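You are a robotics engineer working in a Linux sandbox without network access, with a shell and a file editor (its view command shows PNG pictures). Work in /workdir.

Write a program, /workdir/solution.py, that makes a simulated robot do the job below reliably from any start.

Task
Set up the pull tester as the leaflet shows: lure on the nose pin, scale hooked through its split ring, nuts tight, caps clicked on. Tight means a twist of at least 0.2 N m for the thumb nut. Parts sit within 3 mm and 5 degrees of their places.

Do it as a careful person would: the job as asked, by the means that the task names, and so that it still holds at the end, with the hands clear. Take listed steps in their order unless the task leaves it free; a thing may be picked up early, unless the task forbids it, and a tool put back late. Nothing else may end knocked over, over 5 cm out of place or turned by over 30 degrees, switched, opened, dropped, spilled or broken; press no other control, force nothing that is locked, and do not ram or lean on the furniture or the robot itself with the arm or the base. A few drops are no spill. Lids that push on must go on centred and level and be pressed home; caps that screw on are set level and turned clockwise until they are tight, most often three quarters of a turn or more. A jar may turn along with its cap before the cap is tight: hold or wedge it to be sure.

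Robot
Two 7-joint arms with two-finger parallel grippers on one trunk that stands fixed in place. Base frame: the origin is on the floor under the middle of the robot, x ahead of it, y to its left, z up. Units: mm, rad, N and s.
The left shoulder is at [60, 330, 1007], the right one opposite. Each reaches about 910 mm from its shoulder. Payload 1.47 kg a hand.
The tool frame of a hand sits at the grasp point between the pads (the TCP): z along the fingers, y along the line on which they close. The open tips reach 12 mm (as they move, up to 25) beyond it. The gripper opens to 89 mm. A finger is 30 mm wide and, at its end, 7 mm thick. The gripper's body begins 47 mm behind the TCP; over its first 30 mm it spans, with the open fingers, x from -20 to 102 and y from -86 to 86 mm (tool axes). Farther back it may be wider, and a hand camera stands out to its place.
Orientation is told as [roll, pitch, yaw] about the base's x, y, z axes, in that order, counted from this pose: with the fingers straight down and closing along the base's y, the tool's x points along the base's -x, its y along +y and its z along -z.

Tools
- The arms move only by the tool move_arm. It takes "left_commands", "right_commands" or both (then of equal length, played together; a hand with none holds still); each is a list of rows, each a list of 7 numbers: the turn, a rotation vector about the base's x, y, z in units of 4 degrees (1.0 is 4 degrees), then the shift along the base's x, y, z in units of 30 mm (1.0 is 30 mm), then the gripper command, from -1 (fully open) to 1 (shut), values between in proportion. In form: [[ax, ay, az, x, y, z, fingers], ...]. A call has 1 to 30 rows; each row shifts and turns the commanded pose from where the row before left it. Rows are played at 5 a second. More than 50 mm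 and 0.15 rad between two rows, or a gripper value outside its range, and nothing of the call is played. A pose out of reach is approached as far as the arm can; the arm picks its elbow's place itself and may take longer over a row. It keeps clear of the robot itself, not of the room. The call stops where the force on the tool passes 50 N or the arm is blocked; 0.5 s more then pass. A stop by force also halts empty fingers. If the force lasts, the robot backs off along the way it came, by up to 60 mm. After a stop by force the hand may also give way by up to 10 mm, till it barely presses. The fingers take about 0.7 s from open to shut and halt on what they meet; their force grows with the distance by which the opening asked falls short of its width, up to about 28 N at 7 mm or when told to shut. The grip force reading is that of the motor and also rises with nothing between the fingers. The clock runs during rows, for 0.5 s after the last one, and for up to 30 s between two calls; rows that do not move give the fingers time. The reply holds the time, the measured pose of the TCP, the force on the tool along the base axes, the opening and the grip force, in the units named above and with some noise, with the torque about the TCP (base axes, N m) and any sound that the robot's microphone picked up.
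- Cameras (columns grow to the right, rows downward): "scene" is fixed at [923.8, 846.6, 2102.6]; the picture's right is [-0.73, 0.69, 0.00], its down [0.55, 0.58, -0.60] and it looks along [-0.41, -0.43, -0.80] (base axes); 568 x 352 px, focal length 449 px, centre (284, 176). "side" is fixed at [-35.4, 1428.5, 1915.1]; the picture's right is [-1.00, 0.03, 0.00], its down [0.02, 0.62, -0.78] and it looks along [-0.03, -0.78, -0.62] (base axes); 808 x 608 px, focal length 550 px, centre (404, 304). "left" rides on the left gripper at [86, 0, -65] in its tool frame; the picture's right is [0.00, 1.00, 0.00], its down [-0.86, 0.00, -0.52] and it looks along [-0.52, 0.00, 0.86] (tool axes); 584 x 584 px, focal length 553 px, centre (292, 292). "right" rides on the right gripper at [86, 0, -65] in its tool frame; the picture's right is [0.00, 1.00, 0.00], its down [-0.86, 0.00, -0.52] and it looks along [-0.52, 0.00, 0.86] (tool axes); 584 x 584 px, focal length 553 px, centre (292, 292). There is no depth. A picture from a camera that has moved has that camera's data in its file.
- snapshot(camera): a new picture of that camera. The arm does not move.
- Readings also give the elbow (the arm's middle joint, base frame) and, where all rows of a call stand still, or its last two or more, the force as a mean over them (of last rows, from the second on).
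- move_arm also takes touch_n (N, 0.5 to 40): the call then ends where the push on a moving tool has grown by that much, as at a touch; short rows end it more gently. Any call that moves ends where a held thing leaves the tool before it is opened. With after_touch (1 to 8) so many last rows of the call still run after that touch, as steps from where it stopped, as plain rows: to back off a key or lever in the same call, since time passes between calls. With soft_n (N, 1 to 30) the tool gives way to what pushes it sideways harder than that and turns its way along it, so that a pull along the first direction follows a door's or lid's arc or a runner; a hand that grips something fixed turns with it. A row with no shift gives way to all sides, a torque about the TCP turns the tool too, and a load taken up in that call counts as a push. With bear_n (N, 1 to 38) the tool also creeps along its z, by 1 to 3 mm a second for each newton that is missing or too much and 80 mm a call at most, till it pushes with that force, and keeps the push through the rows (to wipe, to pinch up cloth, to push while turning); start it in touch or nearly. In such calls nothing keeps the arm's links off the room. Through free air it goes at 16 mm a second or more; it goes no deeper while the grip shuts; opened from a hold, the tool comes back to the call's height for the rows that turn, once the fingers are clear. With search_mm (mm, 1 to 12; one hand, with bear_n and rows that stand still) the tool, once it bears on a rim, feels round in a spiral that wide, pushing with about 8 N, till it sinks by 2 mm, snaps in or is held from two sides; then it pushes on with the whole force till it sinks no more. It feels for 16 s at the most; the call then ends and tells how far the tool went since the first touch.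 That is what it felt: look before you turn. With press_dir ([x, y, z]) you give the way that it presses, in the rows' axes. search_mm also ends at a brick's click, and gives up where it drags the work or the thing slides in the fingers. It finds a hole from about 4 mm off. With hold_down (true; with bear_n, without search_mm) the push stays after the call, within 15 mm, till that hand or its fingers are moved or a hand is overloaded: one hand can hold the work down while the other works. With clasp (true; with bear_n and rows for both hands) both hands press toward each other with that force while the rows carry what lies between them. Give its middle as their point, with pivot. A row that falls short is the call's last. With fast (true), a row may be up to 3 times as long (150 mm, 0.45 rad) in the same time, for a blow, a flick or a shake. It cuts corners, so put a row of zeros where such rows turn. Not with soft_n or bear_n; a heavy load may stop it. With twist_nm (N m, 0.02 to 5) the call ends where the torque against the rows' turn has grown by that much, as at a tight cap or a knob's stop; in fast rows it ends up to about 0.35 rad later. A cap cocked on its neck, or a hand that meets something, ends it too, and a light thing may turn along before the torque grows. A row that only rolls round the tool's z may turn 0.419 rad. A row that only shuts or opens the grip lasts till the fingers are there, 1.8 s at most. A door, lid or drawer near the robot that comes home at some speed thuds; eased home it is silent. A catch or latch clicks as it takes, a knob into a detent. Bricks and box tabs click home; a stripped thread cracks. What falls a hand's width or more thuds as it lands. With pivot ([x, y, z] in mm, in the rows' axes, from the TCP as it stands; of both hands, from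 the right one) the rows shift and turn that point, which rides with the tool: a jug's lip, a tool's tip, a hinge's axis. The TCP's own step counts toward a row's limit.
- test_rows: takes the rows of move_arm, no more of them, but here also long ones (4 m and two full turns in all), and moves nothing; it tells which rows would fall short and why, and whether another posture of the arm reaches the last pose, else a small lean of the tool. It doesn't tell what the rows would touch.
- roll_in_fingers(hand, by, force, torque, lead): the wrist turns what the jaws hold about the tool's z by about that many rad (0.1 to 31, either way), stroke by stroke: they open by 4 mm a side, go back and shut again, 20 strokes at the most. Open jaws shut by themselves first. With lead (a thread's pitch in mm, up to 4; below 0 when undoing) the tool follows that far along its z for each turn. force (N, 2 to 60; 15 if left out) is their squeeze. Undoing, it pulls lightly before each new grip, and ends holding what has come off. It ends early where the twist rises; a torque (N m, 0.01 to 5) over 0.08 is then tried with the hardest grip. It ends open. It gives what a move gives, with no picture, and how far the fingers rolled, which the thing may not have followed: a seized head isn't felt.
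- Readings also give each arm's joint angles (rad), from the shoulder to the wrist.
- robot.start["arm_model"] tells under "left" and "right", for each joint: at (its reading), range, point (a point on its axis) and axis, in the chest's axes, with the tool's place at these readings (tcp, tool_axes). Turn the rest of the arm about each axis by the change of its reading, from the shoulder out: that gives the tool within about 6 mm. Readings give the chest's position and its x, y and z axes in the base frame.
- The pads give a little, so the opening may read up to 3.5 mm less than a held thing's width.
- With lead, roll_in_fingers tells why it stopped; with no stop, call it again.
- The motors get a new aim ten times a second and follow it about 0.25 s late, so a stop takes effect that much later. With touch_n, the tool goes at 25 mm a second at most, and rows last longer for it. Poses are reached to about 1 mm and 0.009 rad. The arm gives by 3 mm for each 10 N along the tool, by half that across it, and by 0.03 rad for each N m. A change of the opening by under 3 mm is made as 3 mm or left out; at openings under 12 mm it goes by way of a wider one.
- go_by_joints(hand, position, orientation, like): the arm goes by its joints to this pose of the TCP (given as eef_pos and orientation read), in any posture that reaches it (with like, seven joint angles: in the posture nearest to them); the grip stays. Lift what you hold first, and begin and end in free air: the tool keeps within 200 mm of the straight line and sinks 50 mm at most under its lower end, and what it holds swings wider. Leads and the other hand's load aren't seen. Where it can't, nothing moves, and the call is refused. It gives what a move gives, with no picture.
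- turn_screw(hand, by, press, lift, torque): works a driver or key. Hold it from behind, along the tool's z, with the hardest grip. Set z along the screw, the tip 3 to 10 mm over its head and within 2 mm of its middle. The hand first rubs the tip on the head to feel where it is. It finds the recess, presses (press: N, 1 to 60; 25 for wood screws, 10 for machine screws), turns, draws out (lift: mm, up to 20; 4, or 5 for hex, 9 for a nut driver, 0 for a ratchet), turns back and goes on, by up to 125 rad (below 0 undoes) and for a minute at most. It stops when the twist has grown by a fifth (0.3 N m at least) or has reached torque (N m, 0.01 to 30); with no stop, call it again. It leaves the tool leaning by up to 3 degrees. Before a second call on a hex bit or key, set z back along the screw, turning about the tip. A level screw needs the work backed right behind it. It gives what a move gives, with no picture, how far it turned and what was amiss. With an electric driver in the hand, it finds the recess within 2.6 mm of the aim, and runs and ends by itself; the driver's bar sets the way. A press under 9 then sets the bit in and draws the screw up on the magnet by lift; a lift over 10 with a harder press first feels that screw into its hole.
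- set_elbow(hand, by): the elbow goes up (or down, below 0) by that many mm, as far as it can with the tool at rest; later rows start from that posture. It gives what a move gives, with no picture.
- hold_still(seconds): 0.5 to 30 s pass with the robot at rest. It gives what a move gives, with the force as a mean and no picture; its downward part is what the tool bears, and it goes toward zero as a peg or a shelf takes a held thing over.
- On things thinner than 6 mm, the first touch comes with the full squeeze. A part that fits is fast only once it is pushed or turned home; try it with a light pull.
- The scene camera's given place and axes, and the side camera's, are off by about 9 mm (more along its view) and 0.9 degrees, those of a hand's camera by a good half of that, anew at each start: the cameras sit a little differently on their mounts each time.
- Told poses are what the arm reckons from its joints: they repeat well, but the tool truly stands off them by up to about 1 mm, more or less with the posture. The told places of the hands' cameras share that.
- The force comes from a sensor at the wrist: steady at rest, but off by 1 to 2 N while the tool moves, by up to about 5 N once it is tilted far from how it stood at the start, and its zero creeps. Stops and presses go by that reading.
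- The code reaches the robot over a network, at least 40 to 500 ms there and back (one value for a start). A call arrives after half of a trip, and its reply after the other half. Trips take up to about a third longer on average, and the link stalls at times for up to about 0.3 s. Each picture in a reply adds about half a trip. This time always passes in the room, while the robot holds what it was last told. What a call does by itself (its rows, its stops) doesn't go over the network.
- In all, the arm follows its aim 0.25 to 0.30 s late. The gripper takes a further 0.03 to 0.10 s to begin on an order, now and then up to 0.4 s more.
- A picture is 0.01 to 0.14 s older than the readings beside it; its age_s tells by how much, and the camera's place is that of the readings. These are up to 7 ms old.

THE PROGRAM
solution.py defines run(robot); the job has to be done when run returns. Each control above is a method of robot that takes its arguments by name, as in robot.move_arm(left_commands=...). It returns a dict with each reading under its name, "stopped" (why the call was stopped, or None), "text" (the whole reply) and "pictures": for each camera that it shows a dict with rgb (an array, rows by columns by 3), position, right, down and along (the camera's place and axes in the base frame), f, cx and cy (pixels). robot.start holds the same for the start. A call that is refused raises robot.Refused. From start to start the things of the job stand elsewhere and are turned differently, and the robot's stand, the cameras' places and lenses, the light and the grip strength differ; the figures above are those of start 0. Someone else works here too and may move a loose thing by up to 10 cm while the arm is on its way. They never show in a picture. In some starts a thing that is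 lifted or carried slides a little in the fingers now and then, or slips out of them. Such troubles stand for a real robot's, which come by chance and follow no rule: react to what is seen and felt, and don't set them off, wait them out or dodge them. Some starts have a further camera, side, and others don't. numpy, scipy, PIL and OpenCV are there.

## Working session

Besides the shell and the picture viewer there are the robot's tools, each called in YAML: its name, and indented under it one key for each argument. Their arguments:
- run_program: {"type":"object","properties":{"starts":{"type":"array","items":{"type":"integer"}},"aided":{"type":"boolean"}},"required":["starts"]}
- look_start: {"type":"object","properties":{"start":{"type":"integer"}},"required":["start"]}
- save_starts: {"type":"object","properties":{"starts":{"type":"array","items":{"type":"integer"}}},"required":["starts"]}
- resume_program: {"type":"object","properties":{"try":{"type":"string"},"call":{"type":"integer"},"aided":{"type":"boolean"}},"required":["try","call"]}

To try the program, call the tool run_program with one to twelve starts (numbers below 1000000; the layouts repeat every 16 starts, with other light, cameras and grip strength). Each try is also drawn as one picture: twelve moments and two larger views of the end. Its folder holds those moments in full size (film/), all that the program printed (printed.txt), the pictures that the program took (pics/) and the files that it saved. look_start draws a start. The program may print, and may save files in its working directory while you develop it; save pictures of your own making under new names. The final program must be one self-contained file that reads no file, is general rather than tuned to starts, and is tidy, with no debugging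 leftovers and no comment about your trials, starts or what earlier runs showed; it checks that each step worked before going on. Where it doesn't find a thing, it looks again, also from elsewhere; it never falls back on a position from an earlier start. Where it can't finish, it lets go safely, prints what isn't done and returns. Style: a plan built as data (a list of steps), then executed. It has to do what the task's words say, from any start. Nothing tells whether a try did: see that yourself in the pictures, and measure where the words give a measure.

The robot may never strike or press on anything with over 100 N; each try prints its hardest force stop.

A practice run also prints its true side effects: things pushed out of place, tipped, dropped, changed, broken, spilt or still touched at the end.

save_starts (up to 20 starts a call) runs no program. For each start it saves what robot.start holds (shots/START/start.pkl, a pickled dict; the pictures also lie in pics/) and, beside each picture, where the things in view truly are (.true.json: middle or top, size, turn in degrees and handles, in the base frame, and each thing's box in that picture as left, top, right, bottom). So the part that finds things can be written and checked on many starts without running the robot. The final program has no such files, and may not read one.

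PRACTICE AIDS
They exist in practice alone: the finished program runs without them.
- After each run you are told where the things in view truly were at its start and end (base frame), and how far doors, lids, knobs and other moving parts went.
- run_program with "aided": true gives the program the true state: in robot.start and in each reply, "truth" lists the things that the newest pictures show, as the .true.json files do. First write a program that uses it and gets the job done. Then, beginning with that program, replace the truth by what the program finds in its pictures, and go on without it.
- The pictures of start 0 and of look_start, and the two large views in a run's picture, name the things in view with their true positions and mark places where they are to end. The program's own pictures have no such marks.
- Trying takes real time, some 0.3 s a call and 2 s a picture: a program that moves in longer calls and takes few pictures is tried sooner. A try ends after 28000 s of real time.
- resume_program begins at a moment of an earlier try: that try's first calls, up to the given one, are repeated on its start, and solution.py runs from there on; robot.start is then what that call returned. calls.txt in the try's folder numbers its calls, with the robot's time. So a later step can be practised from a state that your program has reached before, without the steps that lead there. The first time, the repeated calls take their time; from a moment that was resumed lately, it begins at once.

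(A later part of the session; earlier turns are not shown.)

```bash
cd /workdir; cat src/c_vision.py
```

```text
# ---------------------------------------------------------------------------
# Pictures, and fitting shapes to their edges
# ---------------------------------------------------------------------------

CAMERA = pose((86.3, 0, -65), np.stack([EY, -unit([0.8565, 0, 0.516]), unit([-0.516, 0, 0.8565])], 1))
TONES = np.uint8(255 * np.linspace(0, 1, 256) ** 0.65)
ROUGH = ((12, 4), (8, 2.5), (5, 1.5))       # passes of a fit: pixels searched, and pixels of scatter expected
FINE = ((4, 1.2), (3, 0.8))


class Lens:
    """What the pictures have told of one hand: how its camera sits, how far the arm stands off its readings,
    and what colour the grey board has for it."""

    def __init__(self):
        self.mount, self.shift, self.grey = np.zeros(6), np.zeros(3), None
        self.matrix, self.vector = 0.002 * np.eye(6), np.zeros(6)

    def tool(self, picture, tcp):
        """The tool's pose for a picture. The camera's told place is steadier than the last reading of the TCP,
        but off it by two fixed amounts, one of which turns with the tool."""
        left, _, right = np.linalg.svd(np.stack([picture[key] for key in ('right', 'down', 'along')], 1))
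        T = pose(picture['position'], left @ right) @ inv(CAMERA)
        rows = np.hstack([T[:3, :3], np.eye(3)])
        self.matrix += rows.T @ rows
        self.vector += rows.T @ (T[:3, 3] - tcp)
        return shifted(T, -rows @ np.linalg.solve(self.matrix, self.vector))


class View:
    """A hand camera's picture."""

    def __init__(self, picture, lens, tool, opening):
        self.told = tool @ CAMERA
        self.lens, self.own, self.hand = lens, np.zeros(6), finger_shape(round(float(opening)))
        self.f, self.centre = picture['f'], np.array([picture['cx'], picture['cy']]) - 0.5
        rgb = np.ascontiguousarray(picture['rgb'], np.uint8)
        self.size = np.array(rgb.shape[1::-1])
        self.tones = cv2.GaussianBlur(TONES[rgb], (0, 0), 0.8)
        self.small = cv2.resize(rgb, None, fx=0.5, fy=0.5, interpolation=cv2.INTER_AREA)
        self.colours = None
        self.locate()

    def locate(self):
        self.T = stepped(stepped(shifted(self.told, self.lens.shift), self.lens.mount), self.own)
        self.eye, self.back = self.T[:3, 3], inv(self.T)
        self.tool = shifted(self.told, self.lens.shift) @ inv(CAMERA)

    def project(self, points):
        local = apply(self.back, points)
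        return local[..., :2] / np.maximum(local[..., 2:], 20) * self.f + self.centre

    def inside(self, pixels, margin=0):
        return ((pixels > margin) & (pixels < self.size - 1 - margin)).all(-1)

    def hidden(self, points, things):
        hidden, rays = np.zeros(len(points), bool), unit(points - self.eye)
        for shape, T in [(self.hand, self.tool)] + [(thing.shape, thing.T) for thing in things]:
            toward = T[:3, 3] - self.eye
            near = np.flatnonzero((rays @ toward) ** 2 > toward @ toward - shape.radius ** 2)
            if len(near):
                hidden[near] |= shape.hides(-toward @ T[:3, :3], (points[near] - T[:3, 3]) @ T[:3, :3])
        return hidden

    def cover(self, solids, T, grow):
        """Where these solids lie in the small picture."""
        mask = np.zeros(self.small.shape[:2], np.uint8)
        for corners, _ in solids:
            outline = np.clip(self.project(apply(T, corners)) / 2, -4000, 4000).astype(np.int32)
            cv2.fillConvexPoly(mask, cv2.convexHull(outline), 1)
        return cv2.dilate(mask, np.ones((2 * grow + 1,) * 2, np.uint8)) > 0

    def fingers(self, grow):
        return self.cover(self.hand.solids, self.tool, grow)


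class Edges:
    """The steps in a picture's colour that lie near the edges of a thing."""

    def __init__(self, view, thing, others, reach, lying=True):
        points, tangents, weights = thing.shape.edges(apply(inv(thing.T), view.eye))
        placed = apply(thing.T, points)
        if lying:
            weights = weights * np.where(placed[:, 2] < apply(thing.T, thing.shape.hull)[:, 2].min() + 1.2, 0.15, 1)
        keep = np.flatnonzero((weights > 0) & view.inside(view.project(placed), reach + 3))
        keep = keep[~view.hidden(placed[keep], [thing] + [other for other in others if other is not thing])]
        self.view, self.thing, self.points, self.weights = view, thing, points[keep], weights[keep]
        self.pixels = view.project(placed[keep])
        along = unit(view.project(apply(thing.T, points[keep] + 0.1 * tangents[keep])) - self.pixels)
        self.normals = along[:, ::-1] * [1, -1]
        self.places = self.strengths = np.zeros((0, 4))
        if len(keep):
            self.scan(along, reach)

    def scan(self, along, reach):
        steps = np.arange(-reach - 1, reach + 1.1, 0.5)
        lines = self.pixels[:, None] + self.normals[:, None] * steps[:, None]
        profile = sum(cv2.remap(self.view.tones, np.float32(lines + along[:, None] * aside), None,
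                                cv2.INTER_CUBIC).astype(np.float32) for aside in (-1.5, 0, 1.5)) / 3
        slope = norm(profile[:, 3:] - profile[:, :-3]) / 1.5
        peaks = slope[:, 1:-1] * ((slope[:, 1:-1] > slope[:, :-2]) & (slope[:, 1:-1] >= slope[:, 2:]))
        rows, best = np.arange(len(lines))[:, None], np.argsort(-peaks, 1)[:, :4]
        before, top, after = (slope[rows, best + i] for i in range(3))
        between = np.clip((before - after) / np.minimum(before - 2 * top + after, -1e-6), -1, 1)
        self.places = steps[best + 2] + 0.25 + 0.25 * between
        strengths = np.maximum(peaks[rows, best] - 1.5, 0)
        self.strengths = strengths / (strengths + 6)

    def misses(self, scatter):
        """For each point: by how many pixels the picture's edge lies off it, and how sure that edge is."""
        moved = self.view.project(apply(self.thing.T, self.points)) - self.pixels
        misses = self.places - (moved * self.normals).sum(1)[:, None]
        fits = self.strengths * np.exp(-0.5 * (misses / scatter) ** 2)
        total = fits.sum(1)
        return (fits * misses).sum(1) / (total + 1e-9), (fits * self.strengths).sum(1) / (total + 0.08)

    def slopes(self):
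        """The points, and the pixels by which each moves across its edge for a mm along the base's axes."""
        placed, T = apply(self.thing.T, self.points), self.view.T
        local = apply(inv(T), placed)
        inward = -(self.normals * local[:, :2]).sum(1) / local[:, 2]
        return placed, np.column_stack([self.normals, inward]) * (self.view.f / local[:, 2:]) @ T[:3, :3].T


def fit(views, spreads, others, passes, axes=np.eye(3), lying=True, cameras=False):
    """Moves things till their edges lie on those of the pictures.

    spreads tells for each thing how far it may be off: mm along and rad about `axes`.
    With `cameras`, the lenses and the place of each view are corrected too."""
    blocks = dict(spreads)
    moved = {thing: np.zeros(6) for thing in spreads}
    for view in views if cameras else ():
        blocks.update({view: [0.35] * 3 + [0.001] * 3, (view.lens, 'mount'): [7] * 3 + [0.015] * 3,
                       (view.lens, 'shift'): [0.8] * 3})
        moved.update({view: view.own, (view.lens, 'mount'): view.lens.mount, (view.lens, 'shift'): view.lens.shift})
    ends = np.cumsum([len(spread) for spread in blocks.values()])
    columns = {key: np.arange(end - len(blocks[key]), end) for key, end in zip(blocks, ends)}
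    spread = np.concatenate(list(blocks.values())).astype(float)
    for reach, scatter in passes:
        found = [Edges(view, thing, others, reach, lying) for view in views for thing in spreads]
        for _ in range(3):
            matrix = np.eye(len(spread))
            vector = -np.concatenate([moved[key] for key in blocks]) / spread
            for edges in found:
                view, thing = edges.view, edges.thing
                misses, sure = edges.misses(scatter)
                points, slopes = edges.slopes()
                rows = {thing: np.hstack([slopes @ axes, np.cross(points - thing.middle, slopes) @ axes])}
                if cameras:
                    R, arms = view.T[:3, :3], points - view.eye
                    rows[view] = rows[view.lens, 'mount'] = -np.hstack([slopes @ R, np.cross(arms, slopes) @ R])
                    rows[view.lens, 'shift'] = -slopes
                used = np.concatenate([columns[key] for key in rows])
                jacobian = np.hstack(list(rows.values())) * spread[used]
                weights = sure * edges.weights
                weights = weights / math.sqrt(1 + weights.sum() / 10) / max(0.6, scatter / 2) ** 2
                matrix[np.ix_(used, used)] += jacobian.T @ (jacobian * weights[:, None])
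                vector[used] += jacobian.T @ (weights * misses)
            change = np.linalg.solve(matrix, vector) * spread
            for key in blocks:
                moved[key] += change[columns[key]]
            for thing in spreads:
                step = change[columns[thing]]
                thing.T = shifted(turned(thing.T, axes @ step[3:], thing.middle), axes @ step[:3])
            for view in views if cameras else ():
                view.locate()


def register(view, things, reach=24):
    """Turns a view till the edges of these things lie on those of its picture, however far off they were."""
    found = [Edges(view, thing, things, 3) for thing in things]
    pixels, normals, weights = (np.concatenate([getattr(edges, name) for edges in found])
                                for name in ('pixels', 'normals', 'weights'))
    if (weights > 0.5).sum() < 100:
        return
    down, right = np.gradient(np.float32(cv2.resize(view.tones, view.small.shape[1::-1])), axis=(0, 1))
    ways, (u, v) = np.rint(np.arctan2(normals[:, 1], normals[:, 0]) * 8 / PI) % 8, (pixels / 2).astype(int).T
    score = 0
    for way in range(8):
        slope = norm(right * math.cos(way * PI / 8) + down * math.sin(way * PI / 8))
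        strength, marks = slope / (slope + 8), np.zeros(slope.shape, np.float32)
        np.add.at(marks, (v, u), weights * (ways == way))
        strength = cv2.GaussianBlur(strength, (0, 0), 1.2) - cv2.GaussianBlur(strength, (0, 0), 5)
        score += cv2.matchTemplate(np.pad(strength, reach), marks, cv2.TM_CCORR)
    v, u = 2 * (np.array(np.unravel_index(score.argmax(), score.shape)) - reach) / view.f
    view.own[3:5] += (v, -u)
    view.locate()


def calibrate(views, things, passes, rounds):
    """Fits these level things and the cameras to each other, till the cameras stay as they are."""
    for _ in range(rounds):
        before = np.array([view.lens.mount for view in views])
        for view in views:
            register(view, things)
        fit(views, dict.fromkeys(things, [6, 6, 3, 1e-4, 1e-4, 0.03]), things, passes, cameras=True)
        if np.abs(before - [view.lens.mount for view in views]).max() < 0.3:
            break


def support(views, thing, others):
    """How much of the thing's edges the pictures bear out, and how much of them should show."""
    found = [Edges(view, thing, others, 3, lying=False) for view in views]
    return (sum(edges.misses(0.7)[1] @ edges.weights for edges in found), sum(edges.weights.sum() for edges in found))
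```

```bash
cd /workdir; cat src/d_search.py
```

```text
# ---------------------------------------------------------------------------
# Finding things by their colours
# ---------------------------------------------------------------------------

# Against the board's grey, as logarithms: lightness, red over green, green over blue; then the spread of each.
COLOURS = {
    'wood': [(0.0, 0.28, 0.40, 0.3, 0.045, 0.06), (-0.35, 0.37, 0.47, 0.5, 0.06, 0.09)],
    'grey': [(-0.03, 0.0, 0.0, 0.1, 0.035, 0.035), (-0.03, 0.0, 0.0, 0.17, 0.035, 0.035)],
    'blue': [(-0.2, -0.10, -0.11, 0.25, 0.05, 0.05)],
    'cloth': [(-0.45, -0.42, -0.10, 0.35, 0.12, 0.07)],
    'white': [(0.9, 0.0, 0.05, 0.2, 0.05, 0.06), (0.3, 0.06, 0.11, 0.4, 0.04, 0.05)],
    'black': [(-1.3, 0.04, 0.03, 0.45, 0.08, 0.09), (-1.4, 0.17, 0.19, 0.35, 0.07, 0.08),
              (-0.65, 0.03, 0.02, 0.22, 0.03, 0.03)],
    'steel': [(-0.8, -0.1, -0.1, 0.5, 0.15, 0.15), (0.6, 0.0, 0.0, 0.5, 0.05, 0.06), (-0.1, 0.06, 0.08, 0.45, 0.06, 0.08)],
    'paper': [(0.45, 0.10, 0.14, 0.3, 0.05, 0.05), (-0.9, -0.02, 0.02, 0.45, 0.12, 0.14)],
    'red': [(-0.65, 1.53, 0.12, 0.4, 0.18, 0.08)],
    'orange': [(0.2, 0.76, 0.54, 0.2, 0.11, 0.09), (-0.3, 0.93, 0.74, 0.45, 0.09, 0.13)],
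    'amber': [(-0.4, 0.64, 0.78, 0.35, 0.13, 0.17), (-0.55, 0.74, 1.1, 0.35, 0.09, 0.18)],
    'brass': [(-0.3, 0.40, 1.2, 0.4, 0.06, 0.2), (0.85, 0.0, 0.6, 0.2, 0.06, 0.3),
              (0.45, 0.18, 1.08, 0.25, 0.12, 0.2), (-1.1, 0.42, 1.05, 0.35, 0.13, 0.32)],
    'dial': [(0.6, 0.14, 0.6, 0.2, 0.07, 0.15), (0.2, 0.27, 0.98, 0.3, 0.08, 0.16), (-0.6, 0.35, 1.0, 0.5, 0.1, 0.3)],
    'yellow': [(0.3, 0.25, 1.15, 0.2, 0.08, 0.22), (-0.25, 0.35, 1.37, 0.45, 0.06, 0.18)],
    'belly': [(-0.25, 0.21, 0.8, 0.35, 0.16, 0.14), (-1.0, 0.1, 0.45, 0.6, 0.15, 0.28)],
    'back': [(-1.3, -0.22, 0.39, 0.45, 0.2, 0.18), (-1.5, 0.0, 0.1, 0.5, 0.1, 0.1)],
}
SHINY = ('brass', 'dial', 'steel')
NEUTRAL = ('grey', 'black')     # their lightness counts against that of the board close by
TABLE_HEIGHT = 740.0
WORKSPACE = ((700, 0), (420, 850))


def colour_odds(view, room):
    """For each colour, a picture of the log odds (within -2 and 2) that a pixel has it."""
    if view.colours is None:
        r, g, b = np.log(np.float32(view.small / view.lens.grey + 0.08)).transpose(2, 0, 1)
        light = (r + g + b) / 3
        plain = np.exp(3 * light - 200 * ((r - g) ** 2 + (g - b) ** 2)) * (light < 0.45)
        shade = light - cv2.blur(plain * light, (75, 75)) / (cv2.blur(plain, (75, 75)) + 0.02)

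        def density(features, row):
            return np.exp(-0.5 * sum(((f - m) / s) ** 2 for f, m, s in zip(features, row, row[3:]))) / math.prod(row[3:])

        likely = {name: sum(density((shade if name in NEUTRAL else light, r - g, g - b), row) for row in rows) / len(rows)
                  for name, rows in COLOURS.items()}
        board, bed = (np.float32(view.cover(thing.shape.solids, thing.T, 2)) for thing in (room.board, room.bed))
        common = {'wood': 1, 'grey': board, 'blue': bed, 'cloth': 0.3 * (1 - board)}
        shares = {name: likely[name] * common.get(name, 0.04) for name in COLOURS}
        total = sum(shares.values())
        view.colours = {name: np.float16(np.clip(np.log((likely[name] + 0.01) / (total - shares[name] + 1)), -2, 2))
                        for name in COLOURS}
        for name in SHINY:
            view.colours[name][(view.small.min(-1) > 175) & (r + g + b > 1.5) & (view.colours[name] < 1)] = 1
        view.colours['any'] = np.zeros(r.shape, np.float16)
    return view.colours


class Grid:
    """Square cells on the table."""

    def __init__(self, middle, half, cell):
        self.origin, self.cell = np.subtract(middle[:2], half), cell
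        self.shape = tuple(int(2 * h / cell) + 1 for h in half)

    def points(self, z):
        cells = np.indices(self.shape).transpose(1, 2, 0)
        return np.dstack([self.origin + cells * self.cell, np.full(self.shape, z)])

    def index(self, points):
        cells = np.rint((points[..., :2] - self.origin) / self.cell).astype(int)
        return np.clip(cells[..., 0], 0, self.shape[0] - 1), np.clip(cells[..., 1], 0, self.shape[1] - 1)

    def chart(self, views, pictures, z):
        """The mean of the views' pictures over the level z, and where it is known; the last channel weighs them."""
        points = self.points(z)
        total = sum(cv2.remap(picture, np.float32(view.project(points) / 2 - 0.25), None, cv2.INTER_LINEAR)
                    for view, picture in zip(views, pictures))
        return total[..., :-1] / np.maximum(total[..., -1:], 1), np.minimum(total[..., -1], 1)


class Ground(Grid):
    """The height of the table and of these things on it."""

    def __init__(self, table, things):
        super().__init__(*WORKSPACE, 1.0)
        self.table, self.grown = table, {0: np.full(self.shape, table, np.float32)}
        for thing in things:
            for corners, planes in thing.shape.solids:
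                self.add(apply(thing.T, corners), planes @ inv(thing.T))
            wires = apply(thing.T, thing.shape.rounds[:, :3])
            np.maximum.at(self.grown[0], self.index(wires), wires[:, 2])

    def add(self, corners, planes):
        cells = np.column_stack(self.index(corners))
        low, high = cells.min(0), cells.max(0) + 1
        inside = np.zeros(high - low, np.uint8)
        cv2.fillConvexPoly(inside, cv2.convexHull(np.int32(cells - low)[:, ::-1]), 1)
        x, y = (self.origin[i] + np.arange(low[i], high[i]) for i in range(2))
        top = np.min([-(a * x[:, None] + b * y + d) / c for a, b, c, d in planes if c > 0.2], axis=0)
        window = self.grown[0][low[0]:high[0], low[1]:high[1]]
        np.maximum(window, inside * np.clip(top, corners[:, 2].min(), corners[:, 2].max()), out=window)

    def height(self, points, grow=0):
        """The height under the points, with all outlines grown (or shrunk) by so many mm."""
        if grow not in self.grown:
            self.grown[grow] = (cv2.dilate if grow > 0 else cv2.erode)(self.grown[0], disc(abs(grow)))
        return self.grown[grow][self.index(points)]

    def gap(self, points, grow=0):
        """By how much the lowest of the points (last axis but one) clears the ground."""
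        return (points[..., 2] - self.height(points, grow)).min(-1)

    def space(self, room):
        """For each cell, how far the bare table or the bare board reaches around it."""
        if 'space' not in self.grown:
            bare = cv2.erode(np.uint8(room.bare), disc(4))[room.grid.index(self.points(0))]
            levels = (bare & (np.abs(self.grown[0] - z) < 0.5) for z in (room.table, room.table + BOARD_THICKNESS))
            self.grown['space'] = sum(cv2.distanceTransform(level, cv2.DIST_L2, 3) for level in levels)
        return self.grown['space']

    def drop(self, points, poses, grow=-4):
        return shifted(poses, -self.gap(apply(poses, points), grow)[..., None] * EZ)


def disc(radius):
    return cv2.getStructuringElement(cv2.MORPH_ELLIPSE, (2 * radius + 1,) * 2)


def slide(chart, template):
    return cv2.filter2D(np.float32(chart), -1, np.float32(template), borderType=cv2.BORDER_CONSTANT)


def find_board(views):
    """The pose of the board, which with the bed on it is the one large thing that is not the table's warm colour."""
    grid, pictures = Grid(*WORKSPACE, 4.0), []
    for view in views:
        warmth = np.log((view.small[..., 0] + 6.0) / (view.small[..., 2] + 6.0))
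        shown = ~view.fingers(6)
        cold = np.clip(np.percentile(warmth[shown], 85) - warmth, 0, 1)
        pictures.append(np.float32(np.dstack([cold * shown, shown])))
    cold, known = grid.chart(views, pictures, TABLE_HEIGHT + 15)
    best, cells = (0, None), Grid((0, 0), (280, 400), grid.cell).points(0)
    for yaw in np.radians(np.arange(-24, 25, 3)):
        local = cells @ rot(yaw * EZ)
        on_board = (np.abs(local[..., :2]) < (120, 350)).all(-1)
        on_bed = (np.abs(local - BED_ON_BOARD)[..., :2] < (50, 180)).all(-1)
        template = 0.66 * on_board + 0.3 * on_bed
        gain = 2 * slide(cold[..., 0], template) - slide(known, template ** 2)
        share = gain.max() / (template ** 2).sum()
        if share > best[0]:
            place = grid.points(TABLE_HEIGHT + BOARD_THICKNESS)[np.unravel_index(gain.argmax(), gain.shape)]
            best = (share, pose(place, rot(yaw * EZ)))
    return best[1] if best[0] > 0.45 else None


def board_grey(views, board, bed):
    points = apply(board.T, board.shape.patches[(board.shape.colours == 'grey') & (board.shape.patches[:, 5] > 0), :3])
    samples = []
    for view in views:
        pixels = view.project(points)
        u, v = (pixels[view.inside(pixels, 10) & ~view.hidden(points, [bed])] / 2).astype(int).T
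        samples.append(view.small[v, u])
    return np.median(np.vstack(samples), axis=0)


class Room:
    """All that has been found: the furniture of the job, the parts, and the stretch of table that parts may lie on."""

    def __init__(self, board, bed):
        self.board, self.bed, self.things = board, bed, [board, bed]
        self.table = board.T[2, 3] - BOARD_THICKNESS
        self.grid = Grid(*WORKSPACE, 4.0)
        self.bare = np.ones(self.grid.shape, bool)

    def without(self, thing):
        return [other for other in self.things if other is not thing]

    def fixed(self):
        return [thing for thing in self.things if thing.home is not None or not thing.kind.holds]

    def loose(self):
        return [thing for thing in self.things if thing.home is None and thing.kind.holds]

    def level(self):
        """Takes the heights of board, table and leaflet from the bed, whose edges are the sharpest."""
        self.table = self.bed.T[2, 3] - BED_THICKNESS - BOARD_THICKNESS
        for thing in self.without(self.bed):
            thing.T[2, 3] = self.table + BOARD_THICKNESS * (thing is self.board)

    def add_leaflet(self, views):
        behind = self.board.T @ pose([(255, y, -BOARD_THICKNESS) for y in (-120, 0, 120)])
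        leaflet = Thing(LEAFLET, Search(LEAFLET, views, self, []).climb(behind, 22, 0.06, 0, 11)[0])
        fit(views, {leaflet: [5, 5, 0.01, 1e-4, 1e-4, 0.03]}, self.things, ROUGH)
        self.things.append(leaflet)

    def chart_table(self, views):
        """Keeps the board and the wood around it, and so leaves out the floor, the wall and large things."""
        pictures = []
        for view in views:
            shown = ~np.any([view.fingers(2)] + [view.cover(thing.shape.solids, thing.T, 2) for thing in self.fixed()], 0)
            pictures.append(np.float32(np.dstack([(colour_odds(view, self)['wood'] > 0) * shown, shown])))
        wood = self.grid.chart(views, pictures, self.table)[0][..., 0] > 0.4
        wood = cv2.morphologyEx(np.uint8(wood), cv2.MORPH_OPEN, disc(2)) > 0
        on_board = (np.abs(apply(inv(self.board.T), self.grid.points(0))[..., :2]) < (135, 365)).all(-1)
        self.bare = cv2.erode(cv2.morphologyEx(np.uint8(wood | on_board), cv2.MORPH_CLOSE, disc(12)), disc(1)) > 0

    def off_table(self, view):
        v, u = np.indices(view.small.shape[:2]) * 2 + 0.5
        rays = np.dstack([u - view.centre[0], v - view.centre[1], np.full(u.shape, view.f)]) @ view.T[:3, :3].T
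        hits = view.eye + rays * (self.table - view.eye[2]) / np.minimum(rays[..., 2:], -1)
        return ~self.bare[self.grid.index(hits)]


class Search:
    """What some views say about where a part of one kind may be, the other things being where they are."""

    def __init__(self, kind, views, room, others):
        self.kind, self.room, self.others = kind, room, others
        self.ground = Ground(room.table, [thing for thing in room.fixed() if thing in others])
        self.names, codes = np.unique(kind.shape.colours, return_inverse=True)
        self.random = np.random.default_rng(0)
        areas, count = kind.shape.patches[:, 6], 2000 if kind is LEAFLET else 240
        picked = np.searchsorted(np.cumsum(areas), (np.arange(count) + self.random.random(count)) / count * areas.sum())
        self.patches, self.codes, self.area = kind.shape.patches[picked], codes[picked], areas.sum() / count
        self.pictures = {view: self.evidence(view) for view in views}

    def evidence(self, view):
        """The odds for each of the part's colours, and as last channel how much a pixel counts."""
        odds = colour_odds(view, self.room)
        picture = np.float32(np.dstack([odds[name] for name in self.names] + [odds['any'] + 1]))
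        for thing in self.others:
            if thing.kind is not BOARD and view.inside(view.project(thing.middle), -400):
                taken = view.cover(thing.shape.solids[thing.kind is BED:], thing.T, 2)
                if thing in self.room.fixed() and thing.kind is not LEAFLET:
                    theirs = np.max([odds[name][taken] for name in set(thing.shape.colours) - {'any'}], axis=0)
                    taken[taken] = theirs > picture[taken, :-1][:, self.names != 'any'].max(-1) - 1
                picture[taken] = np.append(np.full(len(self.names), -0.1), 0.2)
        picture[view.fingers(2) | self.room.off_table(view)] = 0
        picture[[0, -1]] = picture[:, [0, -1]] = 0
        return picture

    def seeing(self, points):
        return [view for view in self.pictures if view.inside(view.project(points), 5).any()]

    def weigh(self, poses):
        """For each pose: the mean odds over what shows, the area that a view shows, and the share that is seen."""
        points = apply(poses, self.patches[:, :3])
        normals = self.patches[:, 3:6] @ np.swapaxes(poses[..., :3, :3], -1, -2)
        odds, area, looks = np.zeros((3,) + points.shape[:-1])
        for view in self.seeing(points[..., ::24, :]):
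            facing = np.maximum(dot(normals, unit(view.eye - points)), 0) * self.area
            u, v = np.moveaxis(np.clip(view.project(points) / 2 + 0.25, 0, view.size // 2 - 1).astype(int), -1, 0)
            counts = self.pictures[view][v, u, -1]
            odds += self.pictures[view][v, u, self.codes] * facing
            area += counts * facing
            looks += counts
        odds, area = dot(odds, 1 / np.maximum(looks, 1)), dot(area, 1 / np.maximum(looks, 1))
        return odds / np.maximum(area, 1), area, np.minimum(looks, 1).mean(-1)

    def score(self, poses):
        odds, area, _ = self.weigh(poses)
        return np.sqrt(area) * (odds - 1 + np.cos(self.kind.leaning(poses)))

    def climb(self, poses, shift, turn, tilt, rounds):
        """Improves each pose by trying many near it, and nearer with each round. Returns them best first."""
        parents = np.repeat(poses[:, None], 4, axis=1)
        for narrow in 0.75 ** np.arange(rounds):
            tried = np.tile(parents, (1, 9, 1, 1))
            steps = self.random.normal(size=tried.shape[:2] + (6,)) * narrow * [shift, shift, 0, tilt, tilt, turn]
            steps *= self.random.random(steps.shape) < 0.6
            steps[:, :4] = 0
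            tried = shifted(turned(tried, steps[..., 3:], apply(tried, self.kind.middle)), steps[..., :3])
            tried = self.ground.drop(self.kind.shape.skin, tried)
            scores = self.score(tried)
            parents = np.take_along_axis(tried, np.argsort(-scores, axis=1)[:, :4, None, None], axis=1)
        return parents[np.argsort(-scores.max(1)), 0]

    def guesses(self, middle, half):
        """The part lying in each of its ways, turned to fit best, at the strongest patches of its telling colours."""
        kind, grid = self.kind, Grid(middle, half, 4.0)
        telling = ~np.isin(self.names, ('any', 'steel'))
        marked = self.patches[telling[self.codes], :3]
        anchor, size = marked.mean(0), norm(marked.std(0))
        pictures = [np.dstack([np.maximum(picture[..., :-1][..., telling].max(-1), 0), picture[..., -1]])
                    for picture in self.pictures.values()]
        chart = grid.chart(self.pictures, pictures, self.room.table + 20)[0][..., 0]
        heat = cv2.GaussianBlur(chart, (0, 0), 0.6 * size / grid.cell, borderType=cv2.BORDER_CONSTANT)
        peaks = np.argwhere((heat == cv2.dilate(heat, disc(4))) & (heat > max(0.08, 0.3 * heat.max())))
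        found = []
        for peak in sorted(peaks, key=lambda peak: -heat[tuple(peak)])[:5]:
            R = rot(np.outer(np.arange(24) * PI / 12, EZ)) @ np.array(kind.rests)[:, None]
            poses = self.ground.drop(kind.shape.skin, pose(np.append(grid.origin + grid.cell * peak, 0) - R @ anchor, R))
            scores = self.score(poses)
            found += [(row.max(), turns[row.argmax()]) for row, turns in zip(scores, poses)]
        return np.array([T for _, T in sorted(found, key=lambda pair: -pair[0])[:8]]).reshape(-1, 4, 4)

    def rested(self, T):
        """The pose that the part tips into from this one, its middle staying over the same spot."""
        turns = np.arange(13) * 2.4
        ways = np.column_stack([np.cos(turns), np.sin(turns), 0 * turns]) * (turns > 0)[:, None]
        angle = 0.06
        for _ in range(30):
            tried = self.ground.drop(self.kind.shape.cloud, turned(T, angle * ways, apply(T, self.kind.middle)), -1)
            best = (apply(tried, self.kind.middle)[:, 2] + 0.02 * (turns > 0)).argmin()
            T, angle, ways = tried[best], angle * (1 if best else 0.5), ways @ rot(0.3 * EZ)
            if angle < 0.01:
                break
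        return T

    def sharpen(self, T, passes, resting):
        """The part fitted to the edges near that pose, with marks for the fit."""
        thing = Thing(self.kind, self.rested(self.kind.levelled(T)) if resting else T)
        views = self.seeing(apply(T, thing.shape.hull))
        flat = resting and self.kind.leaning(thing.T) < 0.04
        if flat:
            thing.T = self.ground.drop(thing.shape.cloud, self.kind.levelled(thing.T), -1)
        rise, tilt = (0.2, 0.002) if flat else (0.7, 0.04) if resting else (2, 0.1)
        fit(views, {thing: [3, 3, rise, tilt, tilt, 0.2]}, self.others, passes)
        borne, due = support(views, thing, self.others)
        odds, area, thing.seen = self.weigh(thing.T)
        cloud = apply(thing.T, thing.shape.cloud)
        afloat = max(self.ground.gap(cloud, -1), -self.ground.gap(cloud, -4))
        thing.odds, thing.borne = odds, borne / max(due, 1)
        thing.merit = (((1 + 0.06 * resting) * borne - 0.33 * due) / max(len(views), 1) + 0.015 * odds * area
                       - 2 * np.clip(afloat - 1, 0, 3) + 2 * thing.T[2, 2])
        return thing

    def settle(self, poses):
        """The best of these poses and of others turned from it, or None if it does not look like the part."""
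        def best_of(poses, ways, *rivals):
            things = [self.sharpen(T, ROUGH[1:] + FINE, resting) for T in poses for resting in ways]
            return max(things + list(rivals), key=operator.attrgetter('merit'))

        best = best_of(poses, (False, True))
        if best.odds > 0 and (self.kind.leaning(best.T) > 0.04 or best.borne < 0.55):
            best = best_of([best.T @ shake for shake in self.kind.shakes], [False], best)
        best = best_of([best.T @ twin for twin in self.kind.twins], [self.kind.leaning(best.T) < 0.04], best)
        best = best_of([best.T], (False, True), best)
        return best if best.odds > min(0.3, 1.8 - 4 * best.borne) and best.borne > 0.25 else None

    def find(self, middle, half, known=()):
        poses = self.guesses(middle, half)
        if len(poses):
            poses = self.climb(self.climb(poses, 6, 0.2, 0.2, 3)[:4], 3, 0.12, 0.15, 8)
            scores = self.score(poses)
            poses = poses[scores >= scores[0] - 0.3 * abs(scores[0])]
        poses = [*poses, *known]
        return self.settle(poses) if poses else None


def confirm(thing, view, room):
    """Whether one more view shows the part where its earlier views did; if so, it is fitted to them all."""
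    others, again = room.without(thing), Thing(thing.kind, thing.T)
    tilt = 0.03 if thing.kind.leaning(thing.T) > 0.02 else 0.002
    fit(thing.views + [view], {again: [1, 1, 0.3, tilt, tilt, 0.02]}, others, ROUGH[1:] + FINE)
    fit([view], {again: [0.5, 0.5, 0.1, 0.002, 0.002, 0.005]}, others, ROUGH[2:] + FINE)
    borne, due = support([view], again, others)
    odds = Search(thing.kind, [view], room, others).weigh(again.T)[0]
    thing.T = again.T
    return odds > 0 and borne > 0.15 * due


def find_in_hand(view, thing, others):
    """The pose of a held part, which may have slid or turned between the pads."""
    axes, pads = view.tool[:3, :3], apply(view.tool, 16 * EZ)
    slides = [(0, 0, 0)] + [(x * i, z * i, turn * i) for x, z, turn in ((4, 0, 0), (0, 4, 0), (0, 0, 0.15)) for i in SIDES]
    free = 0.05 if thing.kind is LURE else 0.008
    found = []
    for x, z, turn in slides:
        guess = Thing(thing.kind, shifted(turned(thing.T, axes @ (0, turn, 0), pads), axes @ (x, 0, z)))
        fit([view], {guess: [1.5, 0.4, 1.5, free, 0.03, free]}, others, ROUGH + FINE, axes, lying=False)
        borne, due = support([view], guess, others)
        found.append(((borne - 0.2 * due) * (1 if x or z or turn else 1.15), guess.T))
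    return max(found, key=operator.itemgetter(0))[1]
```

```bash
cd /workdir; cat src/e_arm.py src/f_plan.py
```

```text
# ---------------------------------------------------------------------------
# The arms
# ---------------------------------------------------------------------------

class Setback(Exception):
    """Something did not go as it should; the step is taken up again from a new look."""


class Impasse(Exception):
    """The job can't go on."""


DOWN = np.diag([-1.0, 1.0, -1.0])
SHOULDER = (60, 330, 0)
LINKS = np.array([(0, 0, 0), (0, 0, 293), (52.5, 0, 0), (-77.5, 0, 342.5), (0, 0, 0), (-76, 0, 97), (0, 0, 149.8)])
REACH = 642.0               # of the wrist from the shoulder
STEEPEST = 1.1              # lean of the tool
CARRY_HEIGHT = 115.0        # over the table, for the lowest point of a hand and its load
QUICK, STEADY, SLOW = 40.0, 5.0, 1.5      # mm in a row


class Arm:
    def __init__(self, robot, name, readings):
        self.robot, self.name, self.readings = robot, name, readings
        self.side = 1 if name == 'left' else -1
        self.shoulder = readings['chest position'] + np.multiply(SHOULDER, (1, self.side, 1))
        self.lens = Lens()
        self.opening, self.parked, self.clicked = WIDEST, False, False
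        self.held = self.grip = None        # the thing in the fingers, and its pose in the tool's frame

    # -- geometry, for postures with the elbow straight up

    def joints(self, T):
        """The joint angles for these poses of the tool, and the wrist's distance from the shoulder."""
        upper, fore = LINKS[1] + LINKS[2], LINKS[3]
        a, b, z = norm(upper), norm(fore), T[..., :3, 2]
        flange = T[..., :3, 3] - (LINKS[5] + LINKS[6])[2] * z - self.shoulder
        along = unit(flange)
        for _ in range(8):
            aside = unit(dot(along, z)[..., None] * z - along)
            wrist = flange - LINKS[5, 0] * aside
            span = np.clip(norm(wrist), 100, a + b - 0.01)
            heading, slope = np.arctan2(wrist[..., 1], wrist[..., 0]), np.arccos(unit(wrist)[..., 2])
            lift = slope - np.arccos((a * a + span ** 2 - b * b) / (2 * a * span)) - math.atan2(upper[0], upper[2])
            drop = slope + np.arccos((b * b + span ** 2 - a * a) / (2 * b * span)) - math.atan2(fore[0], fore[2])
            along = np.stack([np.sin(drop) * np.cos(heading), np.sin(drop) * np.sin(heading), np.cos(drop)], -1)
        elbow, bend, x = np.stack([-np.sin(heading), np.cos(heading), 0 * heading], -1), np.cross(z, aside), T[..., :3, 0]
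        twist = np.arctan2(dot(np.cross(elbow, bend), along), dot(elbow, bend))
        roll = np.arctan2(dot(np.cross(x, aside), z), -dot(aside, x))
        return np.stack([-self.side * heading, lift, 0 * lift, drop - lift, -self.side * twist,
                         np.arccos(np.clip(dot(along, z), -1, 1)), -self.side * roll], -1), norm(wrist)

    def tool(self, joints):
        T = pose(self.shoulder)
        for i, link in enumerate(LINKS):
            T = T @ pose(R=rot(joints[..., i, None] * (EY if i % 2 else -self.side * EZ))) @ pose(link)
        return T @ pose(R=rot(PI * EZ))

    def strain(self, T):
        """A cost for each pose of the tool: it grows near the arm's limits and is infinite beyond them."""
        q, span = self.joints(T)
        left = np.min([(REACH - span) / 30, (span - 260) / 60, (2.85 - np.abs(q[..., 6])) / 0.4,
                       (q[..., 5] - 0.25) / 0.25, (2.6 - q[..., 5]) / 0.3, (1.9 - np.abs(q[..., 4])) / 0.5], axis=0)
        return np.where(left > 0, np.maximum(1 - left, 0), np.inf)

    def raised(self, T, rise):
        """That pose so much higher, and drawn in toward the shoulder as far as the reach needs it."""
        T = shifted(T, rise * EZ)
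        for _ in range(40):
            if self.joints(T)[1] > REACH:
                T = shifted(T, 3 * unit((self.shoulder - T[:3, 3]) * (1, 1, 0)))
        return T

    def outline(self):
        """Points on the hand and on its load, in the tool's frame."""
        load = [apply(self.grip, self.held.shape.skin)] if self.held else []
        return np.vstack([hand_outline(18, round(self.read('gripper_width') / 10 + 0.4) * 10)] + load)

    def above(self, T, table):
        return self.raised(T, max(0.0, table + CARRY_HEIGHT - apply(T, self.outline())[:, 2].min()))

    # -- readings

    def read(self, what):
        return np.array(self.readings[f'{self.name}_{what}'], float)

    @property
    def T(self):
        return pose(self.read('eef_pos') + self.lens.shift,
                    Rotation.from_euler('xyz', self.read('orientation')).as_matrix() @ DOWN)

    def look(self):
        picture = self.robot.snapshot(camera=self.name)['pictures'][self.name]
        return View(picture, self.lens, self.lens.tool(picture, self.read('eef_pos')), self.read('gripper_width'))

    # -- moves

    def call(self, control, **arguments):
        """Runs a control, and tells whether it was stopped."""
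        self.parked = False
        self.readings.update(control(**arguments))
        self.clicked |= 'click' in self.readings['text'].lower()
        if self.held:
            self.held.T = self.T @ self.grip
            if self.read('gripper_width') < min(hold[1] for hold in self.held.kind.holds) * 0.5:
                thing, self.held = self.held, None
                raise Setback(f'the {thing.kind.name} slipped out of the fingers')
        return bool(self.readings['stopped'])

    def play(self, poses, **options):
        """Plays one row for each pose, and tells whether they were stopped."""
        grip = 1 - 2 * self.opening / WIDEST
        rows = [np.round([*rotvec(B[:3, :3] @ A[:3, :3].T) / math.radians(4), *(B - A)[:3, 3] / 30, grip], 5).tolist()
                for A, B in itertools.pairwise([self.T, *poses])]
        return any(self.call(self.robot.move_arm, **{f'{self.name}_commands': rows[i:i + 30]}, **options)
                   for i in range(0, len(rows), 30))

    def stay(self, rows=1, **options):
        return self.play([self.T] * rows, **options)

    def follow(self, legs, **options):
        """Goes in straight lines through (pose, mm in a row) pairs, and tells whether it was stopped."""
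        poses, at = [], self.T
        for T, pace in legs:
            turn, shift = rotvec(T[:3, :3] @ at[:3, :3].T), T[:3, 3] - at[:3, 3]
            count = math.ceil(max(norm(shift) / pace, norm(turn) / min(0.14, pace / 50), 0.1))
            poses += [pose(at[:3, 3] + share * shift, rot(share * turn) @ at[:3, :3])
                      for share in np.arange(1, count + 1) / count]
            at = T
        return self.play(poses, **options)

    def move(self, *legs, **options):
        if self.follow(legs, **options):
            raise Setback('the hand met something on its way')

    def fingers(self, opening):
        self.opening = min(opening, WIDEST)
        self.stay()

    def clearance(self, route, ground):
        """By how much the hand and its load clear the room when the joints turn evenly from pose to pose."""
        ends = np.vstack([self.read('joint angles'), self.joints(np.array(route))[0]])
        path = np.linspace(ends[:-1], ends[1:], 16).reshape(-1, 7)
        points = apply(self.tool(path), self.outline())
        return min(ground.gap(points, 20).min(), points[..., 2].min() - ground.table - 75)

    def travel(self, T, ground):
        """Goes there through free air: straight, or else by way of higher poses."""
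        def back(T):
            return self.raised(shifted(T, -120 * EX * (T[0, 3] > 500)), 130)

        routes = [[T], [self.raised(self.T, 50), T], [self.raised(T, 50), T], [back(T), T], [back(self.T), T],
                  [self.raised(self.T, 70), self.raised(T, 70), T], [back(self.T), back(T), T]]
        routes = [route for route in routes if len(route) == 1 or np.isfinite(self.strain(np.array(route[:-1]))).all()]
        for stop in max(routes, key=lambda route: min(self.clearance(route, ground), 15) - 2 * len(route)):
            self.swing_to(stop)
        self.stay()

    def swing_to(self, T):
        """Turns the joints evenly till the tool has this pose."""
        joints, angles = self.joints(T)[0], Rotation.from_matrix(T[:3, :3] @ DOWN).as_euler('xyz')
        try:
            stopped = self.call(self.robot.go_by_joints, hand=self.name, position=(T[:3, 3] - self.lens.shift).tolist(),
                                orientation=angles.tolist(), like=joints.tolist())
        except self.robot.Refused:
            count = 2 + int(np.abs(joints - self.read('joint angles')).max() / 0.1)
            way = self.tool(np.linspace(self.read('joint angles'), joints, count))[1:-1]
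            stopped = self.follow([(stop, QUICK) for stop in (*way, T)])
        if stopped:
            raise Setback('the arm was stopped on its way')

    def park(self, ground):
        if not self.parked:
            self.travel(pose(self.shoulder + (330, 60 * self.side, 80), rot(PI * EZ) @ DOWN), ground)
            self.parked = True


# ---------------------------------------------------------------------------
# Choosing views, grasps and places to set a part down between two grasps
# ---------------------------------------------------------------------------

SLACK = 4.5     # between an open finger and the part
FOCUSES = [(580, 0), (470, 0), (520, 200), (520, -200)]     # about which parts are set down on their way
TIGHT = 0.21    # N m
PITCH = 1.0     # of the studs' thread


def facing(eyes, target, ups):
    """The poses of the tool for which the camera looks from each eye at the target."""
    along = unit(target - eyes)
    right = unit(np.cross(along, ups))
    return pose(eyes, np.stack([right, np.cross(along, right), along], -1)) @ inv(CAMERA)


def choose_view(arms, target, distance, ground, in_the_way, taken, rolled):
    """An arm and a pose from which it sees the target, well apart from the views already taken.

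    `rolled` is the weight of having the camera turned differently about its own axis too."""
    far, slant, heading, roll = (a.ravel() for a in np.meshgrid(
        (1, 1.2, 1.5, 2), (0.2, 0.45, 0.7), np.arange(12) * PI / 6, np.arange(8) * PI / 4))
    rays = np.column_stack([np.sin(slant) * np.cos(heading), np.sin(slant) * np.sin(heading), np.cos(slant)])
    tools = facing(target + distance * far[:, None] * rays, target, rot(roll[:, None] * EZ) @ EX)
    points = apply(tools, hand_outline())
    free = (tools[:, 2, 2] < -math.cos(STEEPEST)) & (ground.gap(points, 20) > 20)
    free &= points[..., 2].min(1) > ground.table + 95
    sight = target + rays[:, None] * np.arange(15, 200, 6)[:, None]
    costs = 3 * far + 2 * np.abs(slant - 0.47) + 3 * (in_the_way.gap(sight) < 0) + np.where(free, 0, np.inf)
    for view in taken:
        costs += 4 * np.maximum(1 - np.arccos(np.clip(rays @ unit(view.eye - target), -1, 1)) / 0.9, 0)
        costs += rolled * np.maximum(tools[:, :3, 1] @ view.tool[:3, 1], 0)
    costs = np.array([costs + arm.strain(tools) + 1.5 * arm.parked
                      + 0.6 * np.abs(arm.joints(tools)[0] - arm.read('joint angles')).max(1) for arm in arms])
    which, best = np.unravel_index(costs.argmin(), costs.shape)
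    if np.isinf(costs[which, best]):
        raise Setback('no hand can look there')
    return arms[which], tools[best]


@functools.cache
class Grasps:
    """The ways to grip a kind of part: the tool's pose in the part's frame, the width, where the pads bear, a cost."""

    def __init__(self, kind):
        found = [grasp for hold in kind.holds for grasp in self.around(kind, *hold)]
        self.T, self.width, self.spot, self.cost = map(np.array, zip(*found))

    @staticmethod
    def around(kind, axis, width, centre, half):
        face = np.unique(np.array(list(itertools.product(np.linspace(-1, 1, 7), repeat=3))) * half, axis=0)
        boxes = np.sort(hand_boxes(width + 1, width + 2 * SLACK), axis=-1)
        cloud = thinned(kind.shape.cloud, 5) - centre
        asides = (-10, -5, 0, 5, 10) if kind.round else (-10, 0, 10)
        for y, angle in itertools.product((axis, -axis), np.arange(36) * PI / 18):
            z = rot(angle * axis) @ np.roll(axis, 1)
            R = np.stack([np.cross(y, z), y, z], 1)
            spots, body = face @ R, cloud @ R
            for depth in (3.2, 5, 7.5, 11, 16, 24):
                tip = spots[:, 2].min() + depth
                origins = np.outer(asides, EX) + (tip - fingertip(width)) * EZ
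                near = body[(np.abs(body[:, 1]) > width / 2) | (body[:, 2] < origins[0, 2] - 45), None]
                for origin in origins if tip < spots[:, 2].max() + 8 else ():
                    inset = np.minimum(15 - np.abs(spots[:, 0] - origin[0]), tip - spots[:, 2])
                    if inset.max() > 3 and not ((near - origin > boxes[..., 0]) & (near - origin < boxes[..., 1])).all(-1).any():
                        touched = face[inset > 0] + centre
                        spot = touched.mean(0)
                        cost = 6 / inset.max() + 4 / (2 + norm(touched.std(0))) + norm(spot - kind.middle) / 60
                        yield pose(centre + R @ origin, R), width, spot, cost


def approach(T):
    """The way along which the open fingers leave a part: as near to straight up as their planes allow."""
    return unit(EZ - T[2, 1] * T[:3, 1])


def rate_tools(arms, tools, widths, ground, rise):
    """A cost for each arm and each pose of the tool; infinite where it can't get there, or rise from there."""
    costs = np.where(tools[:, 2, 2] < -math.cos(STEEPEST), 3 * (1 + tools[:, 2, 2]), np.inf)
    for width in np.unique(widths):
        ends, body = hand_points(width, width + 2 * SLACK)
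        checks = ((hand_outline(width, width + 2 * SLACK), 0, 1.2, 1.2), (ends, 2, 1.2, 3), (body, 8, 4, 10))
        for points, grow, least, ample in checks:
            left = np.flatnonzero(np.isfinite(costs) & (widths == width))
            for some in np.array_split(left, 1 + len(left) * len(points) // 50000):
                gap = ground.gap(apply(tools[some], points), grow)
                costs[some] += np.where(gap > least, np.maximum(1 - gap / ample, 0), np.inf)
    left, costs = np.isfinite(costs), np.tile(costs, (len(arms), 1))
    costs[:, left] += [np.maximum(arm.strain(tools[left]), arm.strain(shifted(tools[left], rise * EZ))) for arm in arms]
    return costs


class Station:
    """A pose of a part, and what it costs each arm to have each grasp on it there.

    With `askew`, the pads may also meet the part at so slight an angle that it rolls into line as they shut."""

    def __init__(self, arms, kind, T, ground, rise=25, askew=(0,)):
        grasps = Grasps(kind)
        spins, angles = np.repeat(kind.spins, len(askew), axis=0), np.tile(askew, len(kind.spins))
        tools = np.array([T @ spin @ turned(grasps.T, angle * grasps.T[:, :3, 0], grasps.spot) if angle
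                          else T @ spin @ grasps.T for spin, angle in zip(spins, angles)])
        costs = rate_tools(arms, tools.reshape(-1, 4, 4), np.tile(grasps.width, len(tools)), ground, rise)
        costs = costs.reshape(len(arms), len(tools), -1) + 20 * np.abs(angles)[:, None]
        costs += 2 * np.abs(tools[..., 2, 1]) * kind.round
        best = costs.argmin(1)
        self.costs, self.poses = costs.min(1), T @ spins[best]
        self.tools = np.float32(tools[best, np.arange(len(grasps.T))])


def free_places(kind, R, room, ground, focus):
    """Poses with this tilt on flat, empty spots near the focus."""
    grid = Grid((570, 0), (130, 300), 10.0)
    spots = grid.points(0).reshape(-1, 3)
    for yaw in np.arange(0, 2 * PI, 2 * PI if kind.round and abs(R[2, 2]) > 0.9 else PI / 6):
        poses = pose(spots - rot(yaw * EZ) @ R @ kind.middle, rot(yaw * EZ) @ R)
        space = ground.space(room)[ground.index(apply(poses, kind.shape.skin))].min(1)
        merit = np.minimum(space, 40) - np.abs(spots[:, 1] - focus[1]) / 8 - np.maximum(spots[:, 0] - focus[0], 0) / 4
        merit[space < 10] = -np.inf
        if np.isfinite(merit.max()):
            yield ground.drop(kind.shape.hull, poses[merit.argmax()], 0)


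def stopovers(arms, kind, room, ground, focus):
    """(station where the part is let go, station where it then lies, cost) for each way to set it down."""
    for i, rest in enumerate(kind.rests):
        size = np.ptp(kind.shape.hull @ rest.T, axis=0)
        for T in free_places(kind, rest, room, ground, focus):
            lying = Station(arms, kind, T, ground)
            yield lying, lying, 3 + 0.5 * size[2] / size[:2].min()
            for lean in (lean for index, lean in kind.rolls if index == i):
                leaning = ground.drop(kind.shape.hull, turned(T, T[:3, :3] @ lean, apply(T, kind.middle)), 0)
                yield Station(arms, kind, leaning, ground), lying, 5


Carry = collections.namedtuple('Carry', 'arm grasp width start tool end last')


def plan_carry(arms, thing, goal, room, last_costs, doubts):
    """The next carry on the cheapest way to the goal, which is a Station; stopovers change the grasp or the arm."""
    kind, grasps, ground = thing.kind, Grasps(thing.kind), Ground(room.table, room.without(thing))
    start = Station(arms, kind, thing.T, ground)
    if start.costs.min() > 2:
        start = Station(arms, kind, thing.T, ground, askew=(0, -0.12, 0.12))
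    grip, ways, onward = grasps.cost + doubts, [], [goal.costs + last_costs]
    totals, least = start.costs + grip + np.array(onward), (start.costs + grip).min() + (onward[0] + grip).min()
    for count, focus in enumerate(FOCUSES):
        if totals.min() > least + (25 if count else 4):
            ways += stopovers(arms, kind, room, ground, focus)
            for _ in range(4):
                best = np.min(onward, axis=0) + grip
                onward = onward[:1] + [put.costs + cost + (get.costs + best).min() for put, get, cost in ways]
            totals = start.costs + grip + np.array(onward)
    stations = [goal] + [put for put, _, _ in ways]
    if np.isinf(totals.min()):
        raise Setback(f'no grasp takes the {kind.name} to its place')
    where, arm, i = np.unravel_index(totals.argmin(), totals.shape)
    return Carry(arms[arm], grasps.T[i], grasps.width[i], start.poses[arm, i], start.tools[arm, i].astype(float),
                 stations[where].poses[arm, i], where == 0)


def choose_push(arms, point, ground):
    """An arm and a pose of its tool for which the ends of the shut fingers bear on this point from above."""
    lean, heading = (a.reshape(-1, 1) for a in np.meshgrid(np.arange(-4, 5) * 0.15, np.arange(24) * PI / 12))
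    R = rot(heading * EZ) @ rot(lean * EY) @ DOWN
    corners = np.column_stack([-15 * np.sign(R[:, 2, 0].round(3)), 0 * lean, fingertip(0) + 0 * lean])
    tools = pose(point - (R @ corners[..., None])[..., 0], R)
    costs = rate_tools(arms, tools, np.zeros(len(tools)), ground, 25) + 0.5 * (lean[:, 0] != 0)
    which, best = np.unravel_index(costs.argmin(), costs.shape)
    if np.isinf(costs[which, best]):
        raise Setback('no hand can press there')
    return arms[which], tools[best]


class Twister:
    """The arm and the grasp that turn the nut at this place in the least time, stroke by stroke."""

    def __init__(self, arms, place, ground):
        grasps, count = Grasps(NUT), len(NUT.spins)
        tools = ((place @ NUT.spins)[:, None] @ grasps.T).reshape(-1, 4, 4)
        costs = rate_tools(arms, tools, np.tile(grasps.width, count), ground, 35).reshape(len(arms), count, -1)
        paces = 0.095 / np.sqrt(np.maximum(norm(grasps.T[:, :2, 2]), 0.1))
        spans = np.arange(2, 20)
        totals = np.array([np.max([np.roll(costs, i, axis=1) for i in range(span + 1)], axis=0)
                           + grasps.cost + 12 / span + 0.5 / paces for span in spans])
        if np.isinf(totals.min()):
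            raise Setback('no hand can turn the nut')
        span, arm, first, i = np.unravel_index(totals.argmin(), totals.shape)
        self.arm, self.grasp, self.width, self.pace = arms[arm], grasps.T[i], grasps.width[i], paces[i]
        self.start, self.span = place @ NUT.spins[first], spans[span] * 2 * PI / count

    def tool(self, angle):
        """The tool's pose so far into a stroke."""
        return self.start @ pose(-angle / (2 * PI) * PITCH * EZ, rot(-angle * EZ)) @ self.grasp

    def angle(self):
        D = inv(self.start) @ self.arm.T @ inv(self.grasp)
        return self.span / 2 + wrap(-math.atan2(D[1, 0], D[0, 0]) - self.span / 2)

    def turn(self, to, **options):
        angles = np.linspace(self.angle(), to, 2 + int(abs(to - self.angle()) / self.pace))[1:]
        return self.arm.play([self.tool(angle) for angle in angles], fast=bool(self.pace > 0.14), **options)

    def back(self):
        self.arm.fingers(self.width + 2 * SLACK)
        if self.turn(0):
            raise Setback('the hand met something at the nut')

    def grip(self):
        self.arm.fingers(0)
        if abs(self.arm.read('gripper_width') - self.width) > 3:
            raise Setback('the fingers did not close on the nut')

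    def stroke(self, most):
        """Turns the nut till the twist has grown by `most`. Tells by what angle, and whether it was so."""
        self.grip()
        resisted, angle = self.turn(self.span, twist_nm=most), self.angle()
        self.back()
        return angle, resisted

    def twist(self):
        lever = (self.arm.T[:3, 3] - self.start[:3, 3]) / 1000
        return (self.arm.read('ft_torque') + np.cross(lever, self.arm.read('contact_force')))[2]

    def test(self):
        """The twist that the nut bears as the fingers go slowly over one of its flats."""
        idle, loaded = [], []
        for _ in range(3):
            self.arm.stay()
            idle.append(self.twist())
        self.grip()
        for angle in np.linspace(0.08, min(self.span, 0.7), 9):
            self.turn(angle)
            loaded.append(self.twist())
            if loaded[-1] > np.mean(idle) + 2 * TIGHT:
                break
        self.back()
        return np.mean(sorted(loaded)[-2:]) - np.mean(idle)
```

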